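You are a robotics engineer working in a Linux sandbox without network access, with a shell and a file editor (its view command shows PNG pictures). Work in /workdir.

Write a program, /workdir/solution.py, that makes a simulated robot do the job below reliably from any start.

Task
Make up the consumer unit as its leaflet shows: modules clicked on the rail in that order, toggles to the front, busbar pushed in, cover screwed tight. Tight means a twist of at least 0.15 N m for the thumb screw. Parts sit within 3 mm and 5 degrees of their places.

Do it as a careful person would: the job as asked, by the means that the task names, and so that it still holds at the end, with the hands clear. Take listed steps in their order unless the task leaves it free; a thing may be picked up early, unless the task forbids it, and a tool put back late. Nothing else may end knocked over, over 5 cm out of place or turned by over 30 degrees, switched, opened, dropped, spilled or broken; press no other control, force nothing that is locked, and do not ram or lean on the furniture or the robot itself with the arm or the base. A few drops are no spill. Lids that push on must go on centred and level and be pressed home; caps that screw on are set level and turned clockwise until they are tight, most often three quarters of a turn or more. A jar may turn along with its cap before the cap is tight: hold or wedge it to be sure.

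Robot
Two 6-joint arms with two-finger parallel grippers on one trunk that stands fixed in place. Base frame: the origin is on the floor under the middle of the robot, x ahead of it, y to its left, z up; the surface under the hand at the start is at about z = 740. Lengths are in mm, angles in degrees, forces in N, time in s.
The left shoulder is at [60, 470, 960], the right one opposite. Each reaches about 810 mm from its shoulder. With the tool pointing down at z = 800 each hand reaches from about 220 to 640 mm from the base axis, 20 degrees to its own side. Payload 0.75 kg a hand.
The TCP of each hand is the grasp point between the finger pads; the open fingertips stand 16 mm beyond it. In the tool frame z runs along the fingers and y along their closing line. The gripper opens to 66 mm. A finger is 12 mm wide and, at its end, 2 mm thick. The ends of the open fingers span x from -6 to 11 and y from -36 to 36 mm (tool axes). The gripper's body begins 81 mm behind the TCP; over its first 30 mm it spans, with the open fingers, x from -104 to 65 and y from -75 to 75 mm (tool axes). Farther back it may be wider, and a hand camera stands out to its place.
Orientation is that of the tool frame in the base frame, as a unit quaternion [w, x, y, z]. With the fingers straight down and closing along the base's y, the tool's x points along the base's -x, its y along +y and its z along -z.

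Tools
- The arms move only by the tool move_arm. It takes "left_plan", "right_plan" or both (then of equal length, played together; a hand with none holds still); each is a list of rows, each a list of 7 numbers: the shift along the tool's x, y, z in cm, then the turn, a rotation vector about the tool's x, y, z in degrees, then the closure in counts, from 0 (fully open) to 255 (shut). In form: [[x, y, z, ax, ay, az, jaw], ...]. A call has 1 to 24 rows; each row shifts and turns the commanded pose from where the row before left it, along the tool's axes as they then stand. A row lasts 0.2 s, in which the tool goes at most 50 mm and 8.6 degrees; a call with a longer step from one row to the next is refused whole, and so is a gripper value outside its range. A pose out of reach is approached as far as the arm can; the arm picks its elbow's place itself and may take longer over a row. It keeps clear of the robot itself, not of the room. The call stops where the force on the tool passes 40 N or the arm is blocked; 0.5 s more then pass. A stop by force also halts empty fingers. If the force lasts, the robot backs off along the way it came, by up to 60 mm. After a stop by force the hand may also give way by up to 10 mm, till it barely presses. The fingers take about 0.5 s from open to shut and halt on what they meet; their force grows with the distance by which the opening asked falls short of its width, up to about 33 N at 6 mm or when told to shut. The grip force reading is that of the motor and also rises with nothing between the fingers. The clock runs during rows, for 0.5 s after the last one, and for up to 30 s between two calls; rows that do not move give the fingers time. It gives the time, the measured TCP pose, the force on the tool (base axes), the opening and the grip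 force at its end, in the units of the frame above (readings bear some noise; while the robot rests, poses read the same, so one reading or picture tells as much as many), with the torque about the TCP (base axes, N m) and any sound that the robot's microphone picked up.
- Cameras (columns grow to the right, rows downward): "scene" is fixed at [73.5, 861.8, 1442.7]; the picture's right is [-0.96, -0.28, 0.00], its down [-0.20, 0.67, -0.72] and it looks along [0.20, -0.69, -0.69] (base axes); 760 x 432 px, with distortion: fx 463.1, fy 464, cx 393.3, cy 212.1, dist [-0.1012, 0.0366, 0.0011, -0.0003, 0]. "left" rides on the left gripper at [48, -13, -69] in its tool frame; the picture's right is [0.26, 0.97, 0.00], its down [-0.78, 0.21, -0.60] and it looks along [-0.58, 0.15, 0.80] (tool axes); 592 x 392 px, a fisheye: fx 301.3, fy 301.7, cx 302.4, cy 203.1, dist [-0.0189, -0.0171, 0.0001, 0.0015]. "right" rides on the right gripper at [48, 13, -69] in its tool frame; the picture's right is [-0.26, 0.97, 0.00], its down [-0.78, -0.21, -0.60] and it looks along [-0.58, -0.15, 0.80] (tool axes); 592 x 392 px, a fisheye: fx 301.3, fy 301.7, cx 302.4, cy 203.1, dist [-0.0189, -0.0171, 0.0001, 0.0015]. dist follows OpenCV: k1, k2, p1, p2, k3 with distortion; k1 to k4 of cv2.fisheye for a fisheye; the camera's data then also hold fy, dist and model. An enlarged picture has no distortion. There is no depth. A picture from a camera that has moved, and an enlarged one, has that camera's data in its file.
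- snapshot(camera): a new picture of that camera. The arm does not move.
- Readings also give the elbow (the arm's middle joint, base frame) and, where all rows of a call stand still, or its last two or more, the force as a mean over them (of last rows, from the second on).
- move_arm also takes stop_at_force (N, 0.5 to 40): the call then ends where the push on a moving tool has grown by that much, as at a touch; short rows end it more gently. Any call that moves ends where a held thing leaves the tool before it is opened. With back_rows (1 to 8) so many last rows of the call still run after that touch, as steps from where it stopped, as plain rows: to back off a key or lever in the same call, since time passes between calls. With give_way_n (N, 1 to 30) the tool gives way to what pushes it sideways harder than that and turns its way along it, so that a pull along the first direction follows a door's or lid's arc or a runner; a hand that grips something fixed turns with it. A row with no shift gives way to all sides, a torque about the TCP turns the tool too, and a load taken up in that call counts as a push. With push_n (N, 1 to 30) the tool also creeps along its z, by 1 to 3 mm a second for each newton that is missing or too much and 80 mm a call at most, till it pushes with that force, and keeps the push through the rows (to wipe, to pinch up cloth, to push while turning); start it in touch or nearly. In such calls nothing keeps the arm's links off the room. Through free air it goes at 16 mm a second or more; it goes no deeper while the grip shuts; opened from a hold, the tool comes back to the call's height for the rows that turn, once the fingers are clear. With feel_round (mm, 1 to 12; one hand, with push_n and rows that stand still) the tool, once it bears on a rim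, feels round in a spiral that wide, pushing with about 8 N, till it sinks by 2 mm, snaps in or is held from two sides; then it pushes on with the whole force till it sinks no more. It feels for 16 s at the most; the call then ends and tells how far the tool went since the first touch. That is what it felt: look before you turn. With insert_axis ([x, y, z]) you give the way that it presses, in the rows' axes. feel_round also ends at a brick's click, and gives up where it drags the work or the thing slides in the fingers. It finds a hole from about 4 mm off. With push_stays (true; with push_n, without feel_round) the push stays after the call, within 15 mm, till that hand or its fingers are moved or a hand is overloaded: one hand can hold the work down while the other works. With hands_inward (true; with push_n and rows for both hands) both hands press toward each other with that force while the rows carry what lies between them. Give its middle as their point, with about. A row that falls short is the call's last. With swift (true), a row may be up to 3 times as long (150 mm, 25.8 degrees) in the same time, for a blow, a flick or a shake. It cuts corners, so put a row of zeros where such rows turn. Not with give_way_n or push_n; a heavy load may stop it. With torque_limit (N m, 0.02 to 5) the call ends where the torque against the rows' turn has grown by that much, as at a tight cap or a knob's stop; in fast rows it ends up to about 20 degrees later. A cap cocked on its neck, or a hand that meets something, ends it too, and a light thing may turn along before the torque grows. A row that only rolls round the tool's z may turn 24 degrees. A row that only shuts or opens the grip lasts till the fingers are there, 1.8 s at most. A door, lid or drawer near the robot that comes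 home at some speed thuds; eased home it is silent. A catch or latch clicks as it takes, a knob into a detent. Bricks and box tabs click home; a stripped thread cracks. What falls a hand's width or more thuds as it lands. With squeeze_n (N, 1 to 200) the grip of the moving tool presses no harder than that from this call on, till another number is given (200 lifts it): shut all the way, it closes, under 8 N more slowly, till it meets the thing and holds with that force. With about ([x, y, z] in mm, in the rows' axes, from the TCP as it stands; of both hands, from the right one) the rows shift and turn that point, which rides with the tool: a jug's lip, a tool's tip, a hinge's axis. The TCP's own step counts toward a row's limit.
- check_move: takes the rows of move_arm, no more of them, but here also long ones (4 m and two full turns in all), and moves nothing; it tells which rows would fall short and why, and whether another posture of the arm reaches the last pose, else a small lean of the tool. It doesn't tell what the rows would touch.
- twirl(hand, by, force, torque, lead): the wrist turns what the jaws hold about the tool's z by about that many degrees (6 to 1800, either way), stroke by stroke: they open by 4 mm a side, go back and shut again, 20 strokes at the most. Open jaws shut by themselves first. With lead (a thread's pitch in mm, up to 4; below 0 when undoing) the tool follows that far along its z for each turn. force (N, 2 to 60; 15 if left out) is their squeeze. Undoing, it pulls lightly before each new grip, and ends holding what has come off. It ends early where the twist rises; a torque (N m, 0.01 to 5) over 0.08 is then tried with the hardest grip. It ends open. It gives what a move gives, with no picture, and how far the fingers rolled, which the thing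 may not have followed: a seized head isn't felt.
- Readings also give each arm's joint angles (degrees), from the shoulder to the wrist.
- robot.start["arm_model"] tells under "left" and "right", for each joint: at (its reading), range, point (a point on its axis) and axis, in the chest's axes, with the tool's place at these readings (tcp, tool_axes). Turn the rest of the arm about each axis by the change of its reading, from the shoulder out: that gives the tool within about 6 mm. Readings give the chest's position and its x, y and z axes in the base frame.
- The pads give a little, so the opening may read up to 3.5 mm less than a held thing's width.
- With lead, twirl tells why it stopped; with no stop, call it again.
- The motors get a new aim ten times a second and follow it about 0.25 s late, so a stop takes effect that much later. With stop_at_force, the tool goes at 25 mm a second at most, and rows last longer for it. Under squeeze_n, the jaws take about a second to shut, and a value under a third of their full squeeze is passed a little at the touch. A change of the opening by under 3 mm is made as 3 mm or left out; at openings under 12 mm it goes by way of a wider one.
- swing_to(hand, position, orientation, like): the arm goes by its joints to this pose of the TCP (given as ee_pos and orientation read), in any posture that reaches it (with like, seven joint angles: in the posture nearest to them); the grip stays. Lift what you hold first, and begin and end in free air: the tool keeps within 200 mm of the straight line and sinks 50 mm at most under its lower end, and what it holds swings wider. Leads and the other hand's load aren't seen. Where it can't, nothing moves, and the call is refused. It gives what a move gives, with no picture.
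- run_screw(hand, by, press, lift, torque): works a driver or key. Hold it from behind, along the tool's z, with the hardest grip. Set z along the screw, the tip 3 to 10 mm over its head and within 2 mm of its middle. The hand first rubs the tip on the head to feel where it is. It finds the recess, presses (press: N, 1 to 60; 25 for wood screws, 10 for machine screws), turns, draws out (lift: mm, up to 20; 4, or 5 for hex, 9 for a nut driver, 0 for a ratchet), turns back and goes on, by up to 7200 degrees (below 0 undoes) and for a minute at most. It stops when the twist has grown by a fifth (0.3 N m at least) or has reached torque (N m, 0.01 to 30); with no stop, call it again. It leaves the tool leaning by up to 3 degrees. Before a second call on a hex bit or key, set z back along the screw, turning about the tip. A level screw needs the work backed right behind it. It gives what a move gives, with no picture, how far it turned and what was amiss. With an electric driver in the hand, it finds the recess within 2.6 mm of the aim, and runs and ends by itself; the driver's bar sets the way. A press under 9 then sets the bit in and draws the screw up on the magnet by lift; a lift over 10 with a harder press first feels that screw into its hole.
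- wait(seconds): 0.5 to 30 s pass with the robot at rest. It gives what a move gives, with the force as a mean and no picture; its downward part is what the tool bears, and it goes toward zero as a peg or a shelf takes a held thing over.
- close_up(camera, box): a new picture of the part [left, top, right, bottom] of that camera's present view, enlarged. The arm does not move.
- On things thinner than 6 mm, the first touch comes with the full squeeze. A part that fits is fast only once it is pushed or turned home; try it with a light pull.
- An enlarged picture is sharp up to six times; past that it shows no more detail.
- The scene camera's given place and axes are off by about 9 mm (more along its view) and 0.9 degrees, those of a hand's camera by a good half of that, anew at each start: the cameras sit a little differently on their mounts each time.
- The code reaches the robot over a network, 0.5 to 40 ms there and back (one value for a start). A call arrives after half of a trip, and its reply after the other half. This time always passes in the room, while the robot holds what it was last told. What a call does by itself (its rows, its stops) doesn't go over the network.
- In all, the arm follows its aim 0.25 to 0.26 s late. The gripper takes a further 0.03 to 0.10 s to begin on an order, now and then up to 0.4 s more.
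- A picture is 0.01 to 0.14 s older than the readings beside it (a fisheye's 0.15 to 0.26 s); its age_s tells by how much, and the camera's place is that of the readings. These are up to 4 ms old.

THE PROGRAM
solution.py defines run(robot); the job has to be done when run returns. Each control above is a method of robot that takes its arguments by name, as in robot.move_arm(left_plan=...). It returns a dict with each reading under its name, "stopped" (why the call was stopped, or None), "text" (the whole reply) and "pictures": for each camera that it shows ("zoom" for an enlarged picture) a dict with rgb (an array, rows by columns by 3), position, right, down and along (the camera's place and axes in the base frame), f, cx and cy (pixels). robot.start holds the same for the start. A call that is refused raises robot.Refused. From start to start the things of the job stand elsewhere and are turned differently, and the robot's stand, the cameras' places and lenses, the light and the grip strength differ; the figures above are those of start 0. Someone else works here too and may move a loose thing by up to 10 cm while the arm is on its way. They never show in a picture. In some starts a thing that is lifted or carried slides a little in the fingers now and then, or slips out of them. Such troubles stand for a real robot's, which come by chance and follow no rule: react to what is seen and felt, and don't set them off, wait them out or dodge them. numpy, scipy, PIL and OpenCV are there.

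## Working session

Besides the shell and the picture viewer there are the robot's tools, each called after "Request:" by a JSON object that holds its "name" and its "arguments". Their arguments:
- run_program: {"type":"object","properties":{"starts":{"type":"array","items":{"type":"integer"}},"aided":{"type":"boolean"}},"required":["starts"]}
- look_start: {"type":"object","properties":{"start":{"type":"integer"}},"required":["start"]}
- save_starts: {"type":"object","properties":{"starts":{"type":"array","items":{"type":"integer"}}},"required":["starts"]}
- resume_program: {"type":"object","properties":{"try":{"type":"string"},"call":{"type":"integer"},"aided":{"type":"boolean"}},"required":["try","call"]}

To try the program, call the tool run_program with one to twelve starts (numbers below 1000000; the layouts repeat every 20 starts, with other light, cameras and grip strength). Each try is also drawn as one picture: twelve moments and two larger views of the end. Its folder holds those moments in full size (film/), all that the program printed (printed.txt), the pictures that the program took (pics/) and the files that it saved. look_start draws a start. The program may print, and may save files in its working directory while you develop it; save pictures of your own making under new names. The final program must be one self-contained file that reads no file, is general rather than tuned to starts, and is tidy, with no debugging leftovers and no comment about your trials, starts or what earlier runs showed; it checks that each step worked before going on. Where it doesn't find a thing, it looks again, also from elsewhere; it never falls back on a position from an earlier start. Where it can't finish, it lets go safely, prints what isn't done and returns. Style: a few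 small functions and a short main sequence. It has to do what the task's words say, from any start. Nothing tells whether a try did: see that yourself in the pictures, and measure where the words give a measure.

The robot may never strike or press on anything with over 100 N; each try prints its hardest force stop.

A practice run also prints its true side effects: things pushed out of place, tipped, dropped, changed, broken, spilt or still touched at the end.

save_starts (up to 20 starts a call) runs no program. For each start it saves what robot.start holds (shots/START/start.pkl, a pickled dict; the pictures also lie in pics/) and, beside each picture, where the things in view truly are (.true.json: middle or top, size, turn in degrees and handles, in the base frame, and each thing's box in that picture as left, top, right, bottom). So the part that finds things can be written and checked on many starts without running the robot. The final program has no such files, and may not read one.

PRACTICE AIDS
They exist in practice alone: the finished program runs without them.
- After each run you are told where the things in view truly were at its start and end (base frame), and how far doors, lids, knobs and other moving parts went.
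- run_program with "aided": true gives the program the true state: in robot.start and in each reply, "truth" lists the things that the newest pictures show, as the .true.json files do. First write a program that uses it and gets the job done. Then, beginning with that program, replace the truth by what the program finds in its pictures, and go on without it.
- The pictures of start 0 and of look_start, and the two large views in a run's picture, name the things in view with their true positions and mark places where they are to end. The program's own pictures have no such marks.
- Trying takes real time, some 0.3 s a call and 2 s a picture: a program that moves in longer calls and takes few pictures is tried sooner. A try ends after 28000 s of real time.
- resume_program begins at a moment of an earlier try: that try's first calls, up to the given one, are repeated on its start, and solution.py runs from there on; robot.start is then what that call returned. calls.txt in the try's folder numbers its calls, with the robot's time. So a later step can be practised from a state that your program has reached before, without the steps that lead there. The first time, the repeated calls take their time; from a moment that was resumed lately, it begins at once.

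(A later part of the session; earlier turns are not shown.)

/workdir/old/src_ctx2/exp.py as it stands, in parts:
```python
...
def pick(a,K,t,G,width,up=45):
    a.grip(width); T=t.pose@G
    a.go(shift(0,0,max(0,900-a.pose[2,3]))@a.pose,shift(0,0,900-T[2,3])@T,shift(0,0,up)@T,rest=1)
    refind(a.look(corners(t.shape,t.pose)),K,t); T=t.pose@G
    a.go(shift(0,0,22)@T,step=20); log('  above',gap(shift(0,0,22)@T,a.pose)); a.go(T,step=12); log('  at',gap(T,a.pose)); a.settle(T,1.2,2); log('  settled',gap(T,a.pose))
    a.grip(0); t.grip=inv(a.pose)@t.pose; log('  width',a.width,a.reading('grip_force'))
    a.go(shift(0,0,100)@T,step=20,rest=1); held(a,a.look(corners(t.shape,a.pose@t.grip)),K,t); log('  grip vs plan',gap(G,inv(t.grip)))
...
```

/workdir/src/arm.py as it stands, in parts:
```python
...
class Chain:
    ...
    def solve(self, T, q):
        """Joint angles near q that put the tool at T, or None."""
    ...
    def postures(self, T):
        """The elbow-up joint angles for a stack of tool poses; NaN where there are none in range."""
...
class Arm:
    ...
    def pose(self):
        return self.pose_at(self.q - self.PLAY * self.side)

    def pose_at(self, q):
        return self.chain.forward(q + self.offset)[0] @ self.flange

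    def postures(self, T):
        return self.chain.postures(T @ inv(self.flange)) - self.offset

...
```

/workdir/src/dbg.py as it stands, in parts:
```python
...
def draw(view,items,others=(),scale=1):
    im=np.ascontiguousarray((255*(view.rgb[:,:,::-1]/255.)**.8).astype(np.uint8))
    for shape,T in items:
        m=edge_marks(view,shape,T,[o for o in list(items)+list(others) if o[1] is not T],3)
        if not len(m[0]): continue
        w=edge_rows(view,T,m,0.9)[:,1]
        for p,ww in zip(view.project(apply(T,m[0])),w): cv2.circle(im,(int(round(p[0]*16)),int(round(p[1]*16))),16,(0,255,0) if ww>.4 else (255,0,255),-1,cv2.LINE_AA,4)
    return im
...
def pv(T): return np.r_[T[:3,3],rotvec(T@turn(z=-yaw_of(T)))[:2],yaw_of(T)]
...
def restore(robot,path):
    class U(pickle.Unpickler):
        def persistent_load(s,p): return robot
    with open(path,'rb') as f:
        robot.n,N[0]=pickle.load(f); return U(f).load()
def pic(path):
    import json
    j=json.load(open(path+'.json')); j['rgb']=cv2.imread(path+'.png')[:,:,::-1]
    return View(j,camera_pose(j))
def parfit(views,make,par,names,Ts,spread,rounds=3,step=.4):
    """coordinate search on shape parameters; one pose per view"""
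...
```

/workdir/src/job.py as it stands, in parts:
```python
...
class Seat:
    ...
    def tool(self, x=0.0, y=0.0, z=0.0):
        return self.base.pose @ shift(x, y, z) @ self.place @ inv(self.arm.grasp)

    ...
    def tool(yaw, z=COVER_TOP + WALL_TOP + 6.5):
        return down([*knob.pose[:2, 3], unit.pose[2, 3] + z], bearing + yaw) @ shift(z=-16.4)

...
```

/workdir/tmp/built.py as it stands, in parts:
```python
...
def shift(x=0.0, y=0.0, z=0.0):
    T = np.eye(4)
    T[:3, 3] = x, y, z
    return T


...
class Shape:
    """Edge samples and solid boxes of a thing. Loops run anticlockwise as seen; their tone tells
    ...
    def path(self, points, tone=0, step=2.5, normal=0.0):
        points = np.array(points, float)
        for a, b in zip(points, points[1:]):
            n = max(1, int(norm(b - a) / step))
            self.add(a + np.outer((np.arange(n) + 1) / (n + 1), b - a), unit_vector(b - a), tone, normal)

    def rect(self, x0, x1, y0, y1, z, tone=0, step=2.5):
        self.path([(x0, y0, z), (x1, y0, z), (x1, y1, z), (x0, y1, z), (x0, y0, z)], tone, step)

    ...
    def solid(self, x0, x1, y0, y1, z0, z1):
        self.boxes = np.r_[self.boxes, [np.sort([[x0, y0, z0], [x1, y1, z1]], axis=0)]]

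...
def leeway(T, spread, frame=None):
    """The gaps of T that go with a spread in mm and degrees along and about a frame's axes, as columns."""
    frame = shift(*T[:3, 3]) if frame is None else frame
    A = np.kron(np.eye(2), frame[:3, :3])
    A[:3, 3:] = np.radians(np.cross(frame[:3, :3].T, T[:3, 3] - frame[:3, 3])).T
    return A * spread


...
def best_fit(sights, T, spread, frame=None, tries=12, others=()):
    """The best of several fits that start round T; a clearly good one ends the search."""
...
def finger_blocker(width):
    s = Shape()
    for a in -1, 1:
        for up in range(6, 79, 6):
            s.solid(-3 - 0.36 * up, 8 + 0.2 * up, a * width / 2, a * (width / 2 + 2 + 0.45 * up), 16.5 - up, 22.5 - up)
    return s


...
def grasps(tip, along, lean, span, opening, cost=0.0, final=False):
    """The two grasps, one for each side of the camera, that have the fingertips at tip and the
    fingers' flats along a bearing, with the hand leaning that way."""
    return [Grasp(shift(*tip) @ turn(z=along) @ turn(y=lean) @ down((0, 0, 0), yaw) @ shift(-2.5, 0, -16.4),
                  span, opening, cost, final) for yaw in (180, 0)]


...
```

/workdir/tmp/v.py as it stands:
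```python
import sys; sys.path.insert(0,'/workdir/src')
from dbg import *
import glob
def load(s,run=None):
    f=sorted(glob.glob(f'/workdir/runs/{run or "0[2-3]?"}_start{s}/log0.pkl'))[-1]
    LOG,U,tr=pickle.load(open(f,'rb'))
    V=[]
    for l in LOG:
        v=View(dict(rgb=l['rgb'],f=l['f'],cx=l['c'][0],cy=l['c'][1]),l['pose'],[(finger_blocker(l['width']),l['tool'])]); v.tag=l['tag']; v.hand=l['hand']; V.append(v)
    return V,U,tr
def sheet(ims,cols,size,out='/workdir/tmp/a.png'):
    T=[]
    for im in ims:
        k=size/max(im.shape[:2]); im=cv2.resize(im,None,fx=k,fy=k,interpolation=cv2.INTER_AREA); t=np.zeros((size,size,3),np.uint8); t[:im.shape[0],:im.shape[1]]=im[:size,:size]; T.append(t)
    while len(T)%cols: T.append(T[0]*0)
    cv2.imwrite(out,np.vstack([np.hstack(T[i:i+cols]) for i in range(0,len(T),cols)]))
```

View /workdir/tmp/m.jpg

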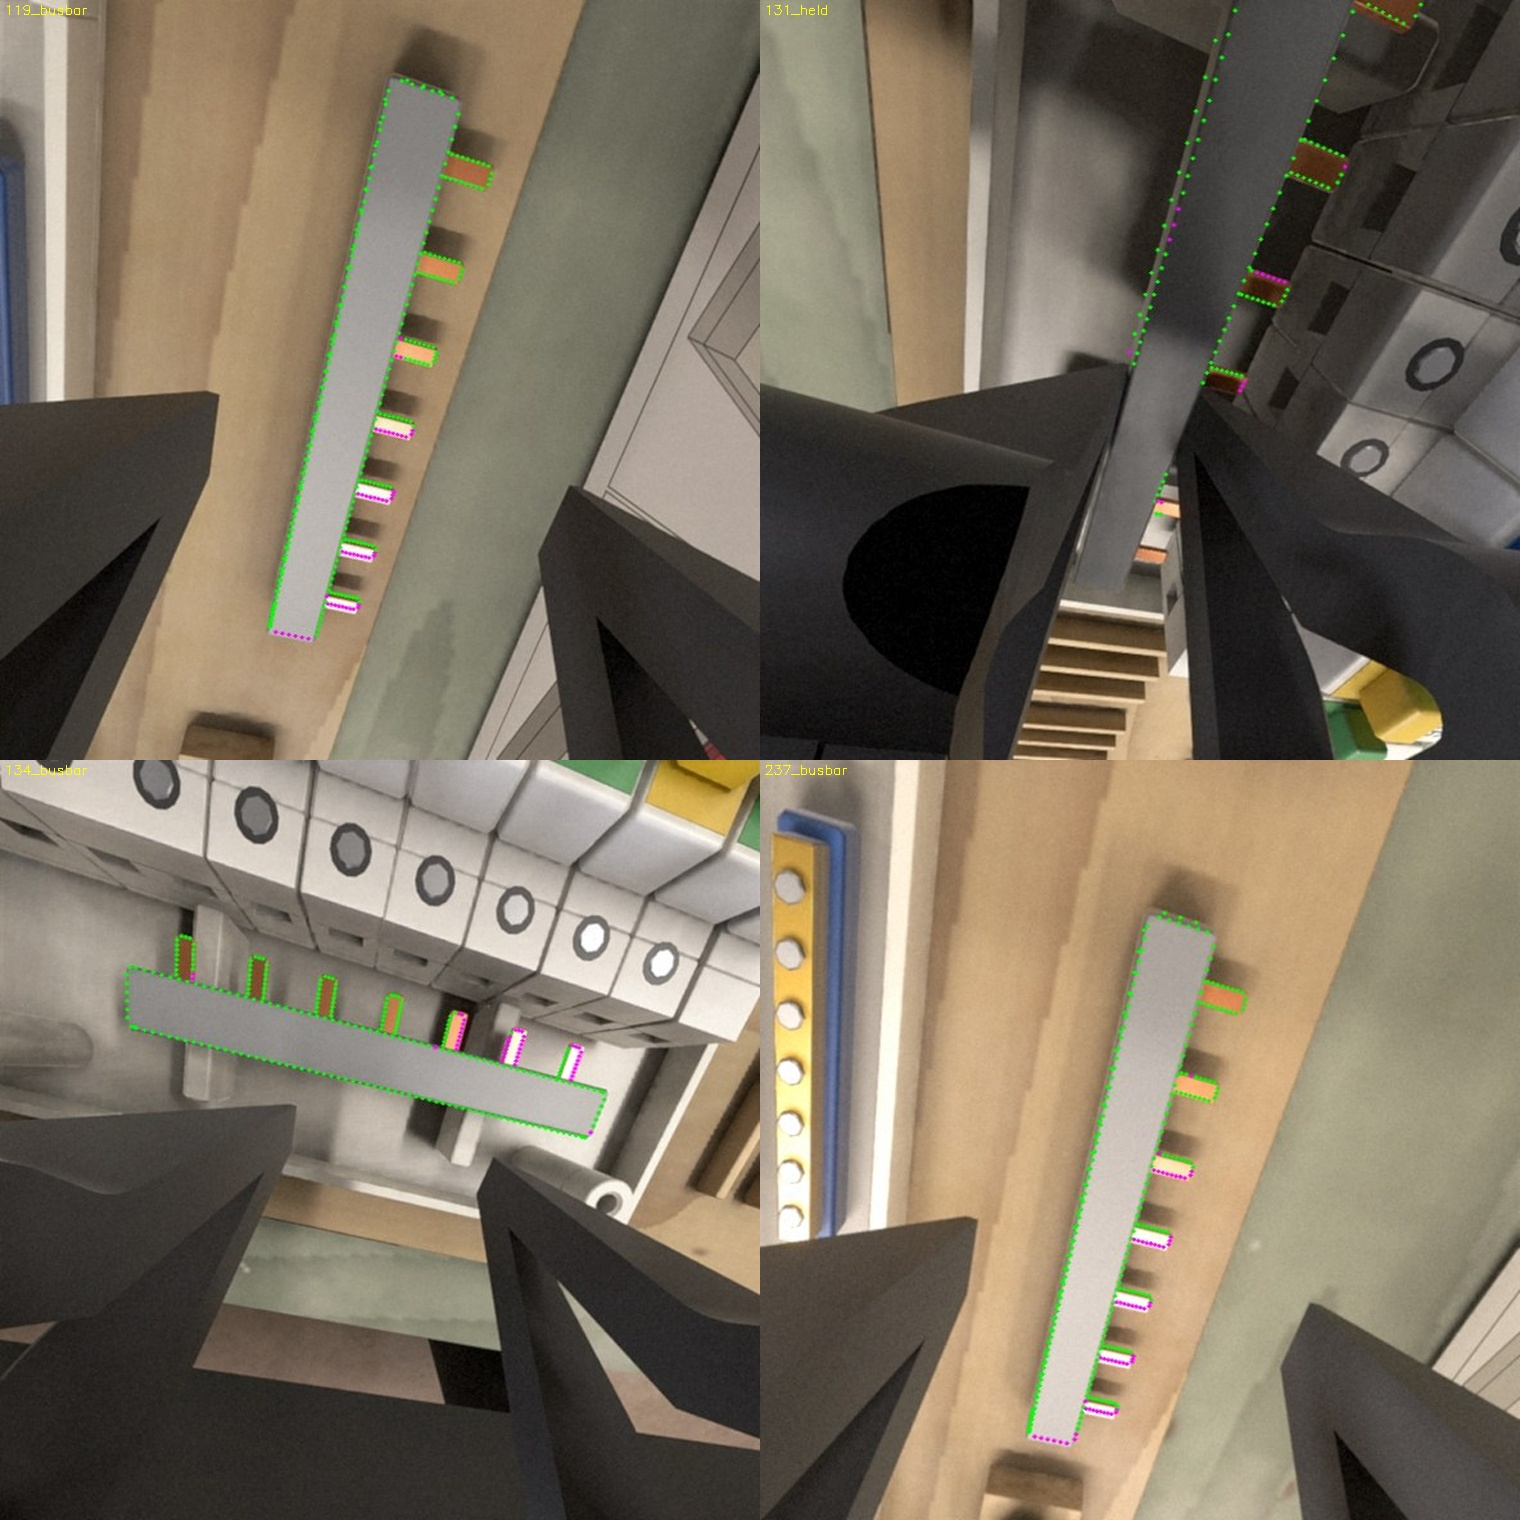

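```bash
cd /workdir/tmp/a; cat > ../b3.py <<'E'
from v import *
from exp import *
class R: pass
def ck(run,n):
    r=R(); b=restore(r,f'/workdir/runs/{run}/ck_{n}.pkl'); return b,r.n
def calview(a,path,width):
    v=pic(path); q=a.chain.solve(v.pose@inv(a.read_mount),a.chain.postures(v.pose@inv(a.read_mount))); T=a.pose_at(q); v.pose=T@a.mount; v.blockers=[(finger_blocker(width),T)]; v.tool=T; return v
def widths(run):
    W={}
    for l in open(f'/workdir/runs/{run}/calls.log'):
        W[int(l.split()[0])]=(float(l.split('] w ')[1].split()[0]),'left_plan' in l)
    return W
if __name__=='__main__':
  out=[]
  for s in 21,22,23,27,33:
    run=f'035_start{s}'; b,n=ck(run,10); W=widths(run); bar=b.pick('busbar'); sh=bar.shape
    files=[f for f in sorted(glob.glob(f'/workdir/runs/{run}/pics/*_zoom.png'),key=lambda f:int(f.split('/')[-1].split('_')[0])) if int(f.split('/')[-1].split('_')[0])>n][:22]
    for f in files:
        k=int(f.split('/')[-1].split('_')[0]); w,left=W[max(i for i in W if i<=k)]
        if not left: continue
        v=calview(b.left,f[:-4],w); O=[(b.unit.shape,b.unit.pose)]
        if abs(w-13)<1.5: kind='held'; C=[v.tool@inv(g.pose) for g in bar.grasps[:8] if g.opening>40]
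        elif abs(w-42)<1: kind='pick'; C=[bar.pose]
        elif abs(w-44)<1: kind='push'; C=[b.unit.pose@shift(18,y,30) for y in (-52,-46)]
        else: continue
        T,sc=max((best_fit([(v,sh)],T,(2,2,2,1,1,1),others=O) for T in C),key=lambda r:r[1])
        if sc>.68 and (kind!='push' or (inv(b.unit.pose)@T)[1,3]<-42): out.append((s,k,kind,v,T,O)); print(s,k,kind,'%.2f'%sc,pv(inv(b.unit.pose)@T))
  pickle.dump(out,open('../bars.pkl','wb'))
E
time python3 ../b3.py
```

```text
numpy/linalg/_linalg.py:2431: RuntimeWarning: invalid value encountered in det
  r = _umath_linalg.det(a, signature=signature)
Traceback (most recent call last):
  File "/workdir/tmp/a/../b3.py", line 21, in <module>
    v=calview(b.left,f[:-4],w); O=[(b.unit.shape,b.unit.pose)]
  File "/workdir/tmp/a/../b3.py", line 7, in calview
    v=pic(path); q=a.chain.solve(v.pose@inv(a.read_mount),a.chain.postures(v.pose@inv(a.read_mount))); T=a.pose_at(q); v.pose=T@a.mount; v.blockers=[(finger_blocker(width),T)]; v.tool=T; return v
                   ~~~~~~~~~~~~~^^^^^^^^^^^^^^^^^^^^^^^^^^^^^^^^^^^^^^^^^^^^^^^^^^^^^^^^^^^^^^^^^^^^^
  File "/workdir/src/arm.py", line 44, in solve
    miss, J = gap(at, T) * scale, J * scale[:, None]
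              ~~~^^^^^^^
  File "/workdir/src/geo.py", line 46, in gap
    return np.r_[B[:3, 3] - A[:3, 3], rotvec(B @ inv(A))]
                                      ~~~~~~^^^^^^^^^^^^
  File "/workdir/src/geo.py", line 41, in rotvec
    return np.degrees(Rotation.from_matrix(T[:3, :3]).as_rotvec())
                      ~~~~~~~~~~~~~~~~~~~~^^^^^^^^^^^
  File "scipy/spatial/transform/_rotation.pyx", line 1159, in scipy.spatial.transform._rotation.Rotation.from_matrix
numpy.linalg.LinAlgError: SVD did not converge

real	0m0.664s
user	0m0.702s
sys	0m0.086s
```

```bash
cd /workdir/tmp/a; python3 - <<'E'
s=open('../b3.py').read()
s=s.replace("        v=calview(b.left,f[:-4],w); O","        try: v=calview(b.left,f[:-4],w)\n        except Exception: continue\n        O")
open('../b3.py','w').write(s)
E
time python3 ../b3.py 2>&1 | grep -v Warn
```

```text
  r = _umath_linalg.det(a, signature=signature)
27 976 pick 0.96 [-31.02 142.22  -0.15   0.25   0.22  -0.02]
27 978 pick 0.95 [-31.37 142.33  -0.58   0.06   0.62  -0.34]
real	0m31.417s
user	0m29.880s
sys	0m0.243s
```

```bash
cd /workdir; ls runs/035_start27/pics | grep png | sort -n | tail -70 | tr '\n' ' '; grep -E "CHECKPOINT (10|11)" runs/035_start27/dev.log; sed -n 935,950p runs/035_start27/calls.txt; grep -E "^9[3-9][0-9] " runs/035_start27/calls.log | cut -c1-160 | head -30
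```

```text
1008_zoom.png 1018_zoom.png 1020_zoom.png 1022_zoom.png 1025_zoom.png 1039_zoom.png 1048_zoom.png 1057_zoom.png 1059_zoom.png 1061_zoom.png 1063_zoom.png 1069_zoom.png 1074_zoom.png 1081_zoom.png 1087_zoom.png 1092_zoom.png 1097_zoom.png 1099_zoom.png 1101_zoom.png 1103_zoom.png 1106_zoom.png 1108_zoom.png 1110_zoom.png 1112_zoom.png 1117_zoom.png 1121_zoom.png 1123_zoom.png 1125_zoom.png 1127_zoom.png 1129_zoom.png 1132_zoom.png 1137_zoom.png 1143_zoom.png 1145_zoom.png 1147_zoom.png 1149_zoom.png 1155_zoom.png 1158_zoom.png 1160_zoom.png 1162_zoom.png 1164_zoom.png 1168_zoom.png 1170_zoom.png 1174_zoom.png 1176_zoom.png 1183_zoom.png 1185_zoom.png 1186_zoom.png 1188_zoom.png 1189_zoom.png 1191_zoom.png 1192_zoom.png 1207_zoom.png 1208_zoom.png 1226_zoom.png 1233_zoom.png 1236_zoom.png 1237_zoom.png 1239_zoom.png 1240_zoom.png 1242_zoom.png 1243_zoom.png 1256_zoom.png 1257_zoom.png 1344_zoom.png 1345_zoom.png 1347_zoom.png 1348_zoom.png 1432_zoom.png 1433_zoom.png CHECKPOINT 10 call 974
CHECKPOINT 11 call 1070
935 1680.6 s move_arm
936 1683.0 s move_arm
937 1683.0 s close_up
938 1688.5 s move_arm
939 1689.9 s move_arm
940 1691.6 s move_arm
941 1695.0 s move_arm
942 1695.9 s move_arm
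943 1697.2 s move_arm
944 1699.0 s move_arm
945 1703.3 s move_arm
946 1708.2 s move_arm
947 1708.2 s close_up
948 1710.1 s move_arm
949 1711.8 s move_arm
950 1712.7 s move_arm
931 1675.9 move_arm {'right_plan': 5} [465.3, -199.3, 833.7] F [3.9, 1.9, 5.3] M [-0.28, 0.31, -0.01] w 61.9 0.0 
932 1677.2 move_arm {'right_plan': 4} [465.0, -201.0, 816.0] F [1.5, 1.9, 4.6] M [-0.23, 0.37, 0.01] w 61.9 0.0 
933 1678.2 move_arm {'right_plan': 2} [465.6, -200.9, 811.6] F [-9.9, -5.5, 3.5] M [-0.31, 0.31, 0.14] w 61.9 0.1 
934 1679.2 move_arm {'right_plan': 2} [467.3, -199.6, 812.5] F [-1.5, -0.5, -7.3] M [-0.15, 0.05, 0.07] w 61.9 0.0 
935 1680.6 move_arm {'right_plan': 1} [468.8, -199.1, 814.6] F [-3.4, -1.7, -1.3] M [0.29, -0.3, -0.03] w 43.7 33.2 
936 1683.0 move_arm {'right_plan': 9} [470.2, -199.6, 916.3] F [-2.4, -1.6, -9.3] M [0.27, -0.3, -0.02] w 43.7 32.8 
938 1688.5 move_arm {'right_plan': 24} [263.1, -54.3, 892.0] F [1.6, 3.3, 5.5] M [-0.32, 0.15, 0.02] w 43.7 32.6 
939 1689.9 move_arm {'right_plan': 4} [263.7, -52.0, 831.5] F [2.0, 4.5, 5.2] M [-0.34, 0.22, -0.07] w 43.7 33.0 
940 1691.6 move_arm {'right_plan': 6} [263.9, -57.0, 825.2] F [1.6, 4.3, 6.0] M [-0.41, 0.1, 0.02] w 43.7 32.7 
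941 1695.0 move_arm {'right_plan': 14, 'push_n': 2, 'insert_axis': [0.017236831899703993, 0.03436643748960336, 0.9992606464783522]} [264.0, -57.0, 813.2] F [0.1
942 1695.9 move_arm {'right_plan': 2} [263.9, -56.9, 813.2] F [2.0, 4.4, -1.8] M [0.04, -0.12, 0.02] w 43.7 33.2 
943 1697.2 move_arm {'right_plan': 1} [264.1, -57.0, 813.3] F [-0.2, 0.4, 0.7] M [0.0, 0.07, 0.0] w 61.9 0.1 
944 1699.0 move_arm {'right_plan': 6} [263.9, -58.7, 856.7] F [-1.4, -2.5, -9.1] M [0.36, -0.25, 0.04] w 61.9 0.0 
945 1703.3 move_arm {'right_plan': 18} [268.7, -388.8, 1047.4] F [0.6, 1.4, -9.3] M [0.06, -0.44, -0.01] w 61.9 0.0 
946 1708.2 move_arm {'left_plan': 22} [260.1, -42.6, 849.8] F [-6.8, 17.6, -0.1] M [-0.31, -0.22, 0.01] w 62.2 0.0 
948 1710.1 move_arm {'left_plan': 5} [261.9, -46.7, 831.9] F [2.1, -5.0, 5.4] M [0.38, 0.08, -0.04] w 62.2 0.0 
949 1711.8 move_arm {'left_plan': 6} [263.8, -43.0, 814.5] F [0.7, -4.8, 5.1] M [0.36, 0.19, 0.03] w 62.2 0.1 
950 1712.7 move_arm {'left_plan': 2} [264.1, -42.9, 810.9] F [0.6, -2.3, 7.0] M [0.2, 0.22, -0.06] w 61.9 0.1 
951 1713.7 move_arm {'left_plan': 2} [264.0, -43.3, 810.7] F [0.0, 1.9, 7.7] M [0.24, 0.22, -0.05] w 61.9 0.0 
952 1714.6 move_arm {'left_plan': 2} [264.0, -43.7, 810.9] F [-5.2, 16.3, 5.1] M [0.12, 0.0, 0.01] w 61.9 0.1 
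953 1715.6 move_arm {'left_plan': 2} [263.4, -44.2, 810.8] F [-6.9, 19.3, 3.5] M [0.0, -0.11, 0.03] w 61.9 0.0 
954 1717.0 move_arm {'left_plan': 1} [262.6, -46.2, 810.8] F [5.5, -10.2, 9.9] M [0.4, 0.07, -0.11] w 43.7 32.5 
955 1719.3 move_arm {'left_plan': 9} [259.4, -45.8, 912.7] F [-0.6, 0.8, -8.1] M [-0.32, -0.21, 0.03] w 43.7 32.7 
957 1723.6 move_arm {'left_plan': 17} [370.4, 57.5, 914.7] F [14.5, -18.7, 0.1] M [0.31, 0.23, -0.08] w 43.7 32.8 
959 1728.2 move_arm {'left_plan': 8} [372.7, 58.9, 854.8] F [1.8, -3.5, 5.1] M [0.28, 0.34, 0.01] w 43.7 32.7 
961 1732.3 move_arm {'left_plan': 4} [373.2, 64.7, 849.4] F [13.0, -17.2, -2.8] M [0.27, 0.29, 0.06] w 43.7 32.5 
962 1734.0 move_arm {'left_plan': 6} [372.8, 64.8, 838.8] F [1.8, -3.1, 4.6] M [0.37, 0.18, -0.01] w 43.7 32.7 
964 1738.2 move_arm {'left_plan': 5, 'push_n': 2, 'insert_axis': [-0.02931318687559469, -0.060235454549390825, 0.9977536905922347]} [372.9, 64.5, 831.7] F [2.2,
965 1742.3 move_arm {'left_plan': 18, 'push_n': 2, 'insert_axis': [-0.029523554707747493, -0.05737302005975637, 0.9979161769841399]} [372.6, 63.4, 829.6] F [8.8
966 1743.3 move_arm {'left_plan': 2} [372.5, 63.7, 829.5] F [8.3, -9.3, 11.4] M [0.53, 0.5, 0.05] w 43.7 33.4 
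```

```bash
cd /workdir/tmp/a; cat > ../b4.py <<'E'
from b3 import *
run='035_start27'; b,n=ck(run,10); bar=b.pick('busbar'); sh=bar.shape; ims=[]
for k,w in (976,42),(985,42),(991,13),(1008,13),(1039,44):
    import os
    f=f'/workdir/runs/{run}/pics/{k}_zoom'
    if not os.path.exists(f+'.png'): print('no',k); continue
    v=calview(b.left,f,w); print(k,v.rgb.shape,v.f,pv(v.tool))
    T=bar.pose if w==42 else b.unit.pose@shift(18,-52,30)
    for sp in (2,2,2,1,1,1),(6,6,1.4,.4,.4,3):
        G,s=best_fit([(v,sh)],T,sp); print('  ',s,gap(T,G))
    ims.append(draw(v,[(sh,G)]))
sheet(ims,3,500)
E
python3 ../b4.py; ls /workdir/runs/035_start27/pics | grep png | sort -n | awk -F_ '$1>970 && $1<1040' | tr '\n' ' '; awk '$1>970 && $1<1000' /workdir/runs/035_start27/calls.txt | grep close | tr '\n' ' '
```

```text
976 (592, 592, 3) 309.0 [384.33  83.85 916.77  -7.92 179.72 -87.48]
   0.9561965388227432 [ 1.72 -1.64  1.21  0.01 -0.43  0.18]
   0.9594756794018013 [ 1.87 -1.47  0.83  0.   -0.15  0.18]
no 985
973_zoom.png 976_zoom.png 978_zoom.png 981_zoom.png 991_zoom.png 998_zoom.png 1008_zoom.png 1018_zoom.png 1020_zoom.png 1022_zoom.png 1025_zoom.png 1039_zoom.png 977 1760.3 s close_up 986 1775.2 s close_up 995 1787.1 s close_up 997 1790.1 s close_up 999 1795.0 s close_up 
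numpy/linalg/_linalg.py:2431: RuntimeWarning: invalid value encountered in det
  r = _umath_linalg.det(a, signature=signature)
Traceback (most recent call last):
  File "/workdir/tmp/a/../b4.py", line 7, in <module>
    v=calview(b.left,f,w); print(k,v.rgb.shape,v.f,pv(v.tool))
  File "/workdir/tmp/b3.py", line 7, in calview
    v=pic(path); q=a.chain.solve(v.pose@inv(a.read_mount),a.chain.postures(v.pose@inv(a.read_mount))); T=a.pose_at(q); v.pose=T@a.mount; v.blockers=[(finger_blocker(width),T)]; v.tool=T; return v
                   ~~~~~~~~~~~~~^^^^^^^^^^^^^^^^^^^^^^^^^^^^^^^^^^^^^^^^^^^^^^^^^^^^^^^^^^^^^^^^^^^^^
  File "/workdir/src/arm.py", line 44, in solve
    miss, J = gap(at, T) * scale, J * scale[:, None]
              ~~~^^^^^^^
  File "/workdir/src/geo.py", line 46, in gap
    return np.r_[B[:3, 3] - A[:3, 3], rotvec(B @ inv(A))]
                                      ~~~~~~^^^^^^^^^^^^
  File "/workdir/src/geo.py", line 41, in rotvec
    return np.degrees(Rotation.from_matrix(T[:3, :3]).as_rotvec())
                      ~~~~~~~~~~~~~~~~~~~~^^^^^^^^^^^
  File "scipy/spatial/transform/_rotation.pyx", line 1159, in scipy.spatial.transform._rotation.Rotation.from_matrix
numpy.linalg.LinAlgError: SVD did not converge
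```

```bash
cd /workdir/tmp/a; for s in 21 27; do ls /workdir/runs/035_start$s/pics | grep -c png; grep -c close_up /workdir/runs/035_start$s/calls.txt; done; python3 - <<'E'
s=open('../b3.py').read()
s=s.replace("""    files=[f for f in sorted(glob.glob(f'/workdir/runs/{run}/pics/*_zoom.png'),key=lambda f:int(f.split('/')[-1].split('_')[0])) if int(f.split('/')[-1].split('_')[0])>n][:22]
    for f in files:
        k=int(f.split('/')[-1].split('_')[0]); w""","""    for k,f in [(k,f) for k,f in pics(run) if k>n][:22]:
        w""")
s=s.replace("if __name__","""def pics(run):
    F=sorted(glob.glob(f'/workdir/runs/{run}/pics/*_zoom.png'),key=lambda f:int(f.split('/')[-1].split('_')[0]))
    K=[int(l.split()[0]) for l in open(f'/workdir/runs/{run}/calls.txt') if 'close_up' in l]; assert len(F)==len(K),(len(F),len(K)); return list(zip(K,F))
if __name__""")
open('../b3.py','w').write(s)
E
time python3 ../b3.py 2>&1 | grep -v Warn
```

```text
257
254
256
253
21 491 pick 0.77 [-62.26 154.55  -3.85   0.51   1.12   0.31]
21 497 held 0.79 [-43.93 153.44  98.97  -0.1    1.88  -1.64]
21 499 held 0.81 [ 17.9  -49.46 100.47   1.92  -0.33   0.52]
21 501 held 0.82 [ 18.55 -51.03  64.     0.06   1.07   0.59]
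21 503 held 0.85 [ 18.39 -50.54  40.28   3.21   1.29   0.17]
21 510 held 0.82 [ 22.46 -46.41  35.39   3.87   0.88   0.99]
21 517 held 0.82 [ 24.4  -44.23  36.2    3.91   0.15   1.3 ]
21 522 held 0.85 [ 18.21 -50.34  29.08   2.98   1.42   0.92]
21 528 push 0.77 [ 16.84 -52.41  29.     0.89   0.23   1.55]
21 532 push 0.72 [ 17.36 -51.75  29.75   1.45   0.81   1.61]
21 534 push 0.72 [ 17.29 -50.41  28.53   1.57   0.94   0.39]
21 536 push 0.73 [ 16.94 -46.46  28.81   1.6    0.52   0.3 ]
22 835 held 0.80 [-30.61 143.71 101.86  -0.84   1.51  -0.07]
22 837 held 0.81 [ 20.24 -48.96 102.3   -1.38   0.06   0.01]
22 839 held 0.85 [ 17.25 -52.38  64.37  -0.51  -0.09  -0.33]
22 841 held 0.84 [ 18.93 -51.33  39.21   4.15   0.78   0.01]
22 845 held 0.86 [ 20.51 -47.57  29.16   3.44   0.3    0.14]
22 850 push 0.73 [ 21.45 -48.55  28.04   0.41   1.08  -0.13]
23 520 held 0.76 [-12.53 127.36  99.93   2.09  -0.34  -0.29]
23 522 held 0.81 [ 16.39 -50.68  99.23   0.27  -0.32  -0.13]
23 524 held 0.86 [ 18.48 -49.47  65.88   2.97  -1.29  -0.31]
23 526 held 0.87 [ 17.19 -52.54  43.88   0.17  -2.15  -0.69]
23 533 held 0.87 [ 20.54 -46.93  39.74   0.97  -4.18  -1.06]
23 538 held 0.83 [ 19.67 -48.19  32.42   0.16  -2.11  -0.75]
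23 546 held 0.85 [ 18.85 -47.16  38.96   1.32  -3.16  -0.28]
23 554 held 0.80 [ 18.92 -48.63  32.78   0.11  -2.65  -0.56]
23 559 push 0.79 [ 18.44 -47.64  28.51   0.25   0.57  -0.11]
27 977 pick 0.72 [-32.03 142.04  -3.35   1.46   1.07  -0.08]
27 986 pick 0.72 [-32.74 135.93  -3.22   0.19   1.4   -0.14]
27 995 held 0.80 [-31.81 134.49 106.5   -2.19   0.07  -0.06]
27 997 held 0.83 [ 16.79 -51.1  102.79  -2.7    2.15  -0.11]
27 999 held 0.88 [ 19.47 -53.5   67.21  -3.06   0.37   0.29]
27 1001 held 0.84 [ 19.37 -50.84  40.05   2.79   1.96   0.47]
27 1006 held 0.88 [ 23.24 -49.34  37.59   3.83   0.09   0.01]
27 1011 held 0.88 [ 15.34 -52.06  30.33   3.55  -0.5   -0.5 ]
27 1018 held 0.87 [ 19.65 -51.52  34.48   3.71  -0.66  -0.29]
27 1024 held 0.85 [ 18.84 -53.24  30.19   3.47  -0.59  -0.26]
27 1029 push 0.73 [ 18.17 -54.18  28.19   0.86   0.44   0.27]
27 1053 push 0.75 [ 18.71 -53.91  28.63   0.83   0.62   0.28]
27 1057 push 0.73 [ 18.81 -53.43  29.43   0.88   0.54   0.34]
27 1059 push 0.73 [ 18.52 -52.18  29.14   0.09   0.65   0.46]
33 571 pick 0.72 [-29.67 144.26  -4.47   0.97   0.32  -0.05]
33 580 pick 0.72 [-29.82 137.93  -3.68  -1.05   0.79  -0.26]
33 586 held 0.81 [-29.53 136.17  97.67   0.91  -0.18  -0.15]
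33 588 held 0.84 [ 16.38 -49.01 105.37  -0.29   1.25  -0.07]
33 590 held 0.82 [ 19.07 -52.41  64.08  -1.41   1.62   0.11]
33 592 held 0.83 [ 18.89 -52.85  41.32   0.07   0.58  -0.32]
33 596 held 0.83 [ 18.82 -49.56  33.72   0.16   0.32   0.53]
33 601 push 0.75 [ 17.09 -47.65  29.35   0.81   0.7    1.05]
real	0m46.081s
user	0m44.021s
sys	0m0.739s
```

```bash
cd /workdir/tmp/a; cat > ../b5.py <<'E'
from v import *
D=pickle.load(open('../bars.pkl','rb'))
D=[d for d in D if d[2]=='pick']+[d for d in D if d[2]=='push'][::2]+[d for d in D if d[2]=='held'][::5]
def make(L,W,H,Ws,Hs,tw,tz,ty,tz0,Ls):
    s=Shape(); s.solid(-Ls,Ls,-Ws,Ws,0,Hs)
    s.rect(-L,L,-W,W,H,0,2); s.rect(-Ls,Ls,-Ws,Ws,0.3,0,4)
    for x in PITCH*np.arange(-3,4):
        s.path([(x+tw,7,tz),(x+tw,ty,tz),(x-tw,ty,tz),(x-tw,7,tz)],0,1.2)
    return s
par=dict(L=64.6,W=6.6,H=14,Ws=6.9,Hs=13.6,tw=2,tz=7.6,ty=16.7,tz0=6,Ls=64.9)
V=[d[3] for d in D]; Ts=[d[4]@shift(z=2.5*(d[2]=='pick')) for d in D]
for v,d in zip(V,D): v.blockers+=d[5]
sh=make(**par); r=[best_fit([(v,sh)],T,(1.5,1.5,1.5,1,1,.5),tries=8) for v,T in zip(V,Ts)]; Ts=[x[0] for x in r]; print(np.array([x[1] for x in r]))
S=leeway(Ts[0],(2,2,2,1,1,1))
p,best,Ts=parfit(V,make,par,['L','W','tw','tz','ty','Ws','Ls'],Ts,S,rounds=2,step=.3); print(p,best)
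sh=make(**p)
for d,v,T in zip(D,V,Ts): print(d[:3],'%.2f'%fit([(v,sh)],T,S,(5,3))[1],pv(inv(d[5][0][1])@T))
sheet([draw(V[i],[(sh,Ts[i])]) for i in (0,1,6,-1)],2,760)
E
time python3 ../b5.py
```

```text
[0.93 0.92 0.94 0.92 0.95 0.92 0.93 0.89 0.9  0.88 0.95 0.88 0.85 0.83 0.92 0.87 0.89 0.88]
{'L': 64.6, 'W': 6.6, 'H': 14, 'Ws': 6.9, 'Hs': 13.6, 'tw': 2, 'tz': 7.3, 'ty': 16.7, 'tz0': 6, 'Ls': 65.2} 0.9166004946377443
(21, 491, 'pick') 0.94 [-62.11 154.44  -2.5    0.53   0.25   0.21]
(27, 977, 'pick') 0.93 [-31.78 142.3   -2.26   3.03   0.03  -0.17]
(27, 986, 'pick') 0.95 [-32.49 135.86  -1.93   0.24   0.39  -0.21]
(33, 571, 'pick') 0.93 [-29.69 144.26  -2.78   1.53  -0.07  -0.11]
(33, 580, 'pick') 0.95 [-29.75 137.89  -2.12  -1.07   0.24  -0.28]
(21, 528, 'push') 0.93 [ 17.08 -52.03  29.5    2.82  -0.35   1.6 ]
(21, 534, 'push') 0.94 [ 17.43 -50.26  29.25   2.49   0.15   0.24]
(22, 850, 'push') 0.90 [ 21.73 -48.01  28.39   2.87   0.07  -0.12]
(27, 1029, 'push') 0.91 [ 18.24 -54.2   28.26   2.14  -0.09  -0.16]
(27, 1057, 'push') 0.90 [ 18.89 -53.38  29.88   2.15   0.     0.01]
(33, 601, 'push') 0.96 [ 17.11 -47.37  29.38   2.19   0.44   1.18]
(21, 497, 'held') 0.92 [-43.8  153.18 100.35   0.73   0.13  -2.18]
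(21, 517, 'held') 0.89 [ 24.27 -45.3   37.9    1.38  -0.68   0.99]
(22, 841, 'held') 0.86 [ 18.59 -51.36  40.77   6.23  -0.64  -0.5 ]
(23, 526, 'held') 0.93 [ 17.22 -52.35  43.75   0.81  -2.12  -0.68]
(27, 995, 'held') 0.85 [-31.71 134.7  106.2   -1.83  -0.4   -0.08]
(27, 1011, 'held') 0.89 [ 15.46 -51.75  30.07   4.61  -1.48  -0.7 ]
(33, 590, 'held') 0.91 [ 19.04 -52.92  64.66  -3.09   1.85   0.08]
real	0m13.874s
user	0m13.180s
sys	0m0.290s
```

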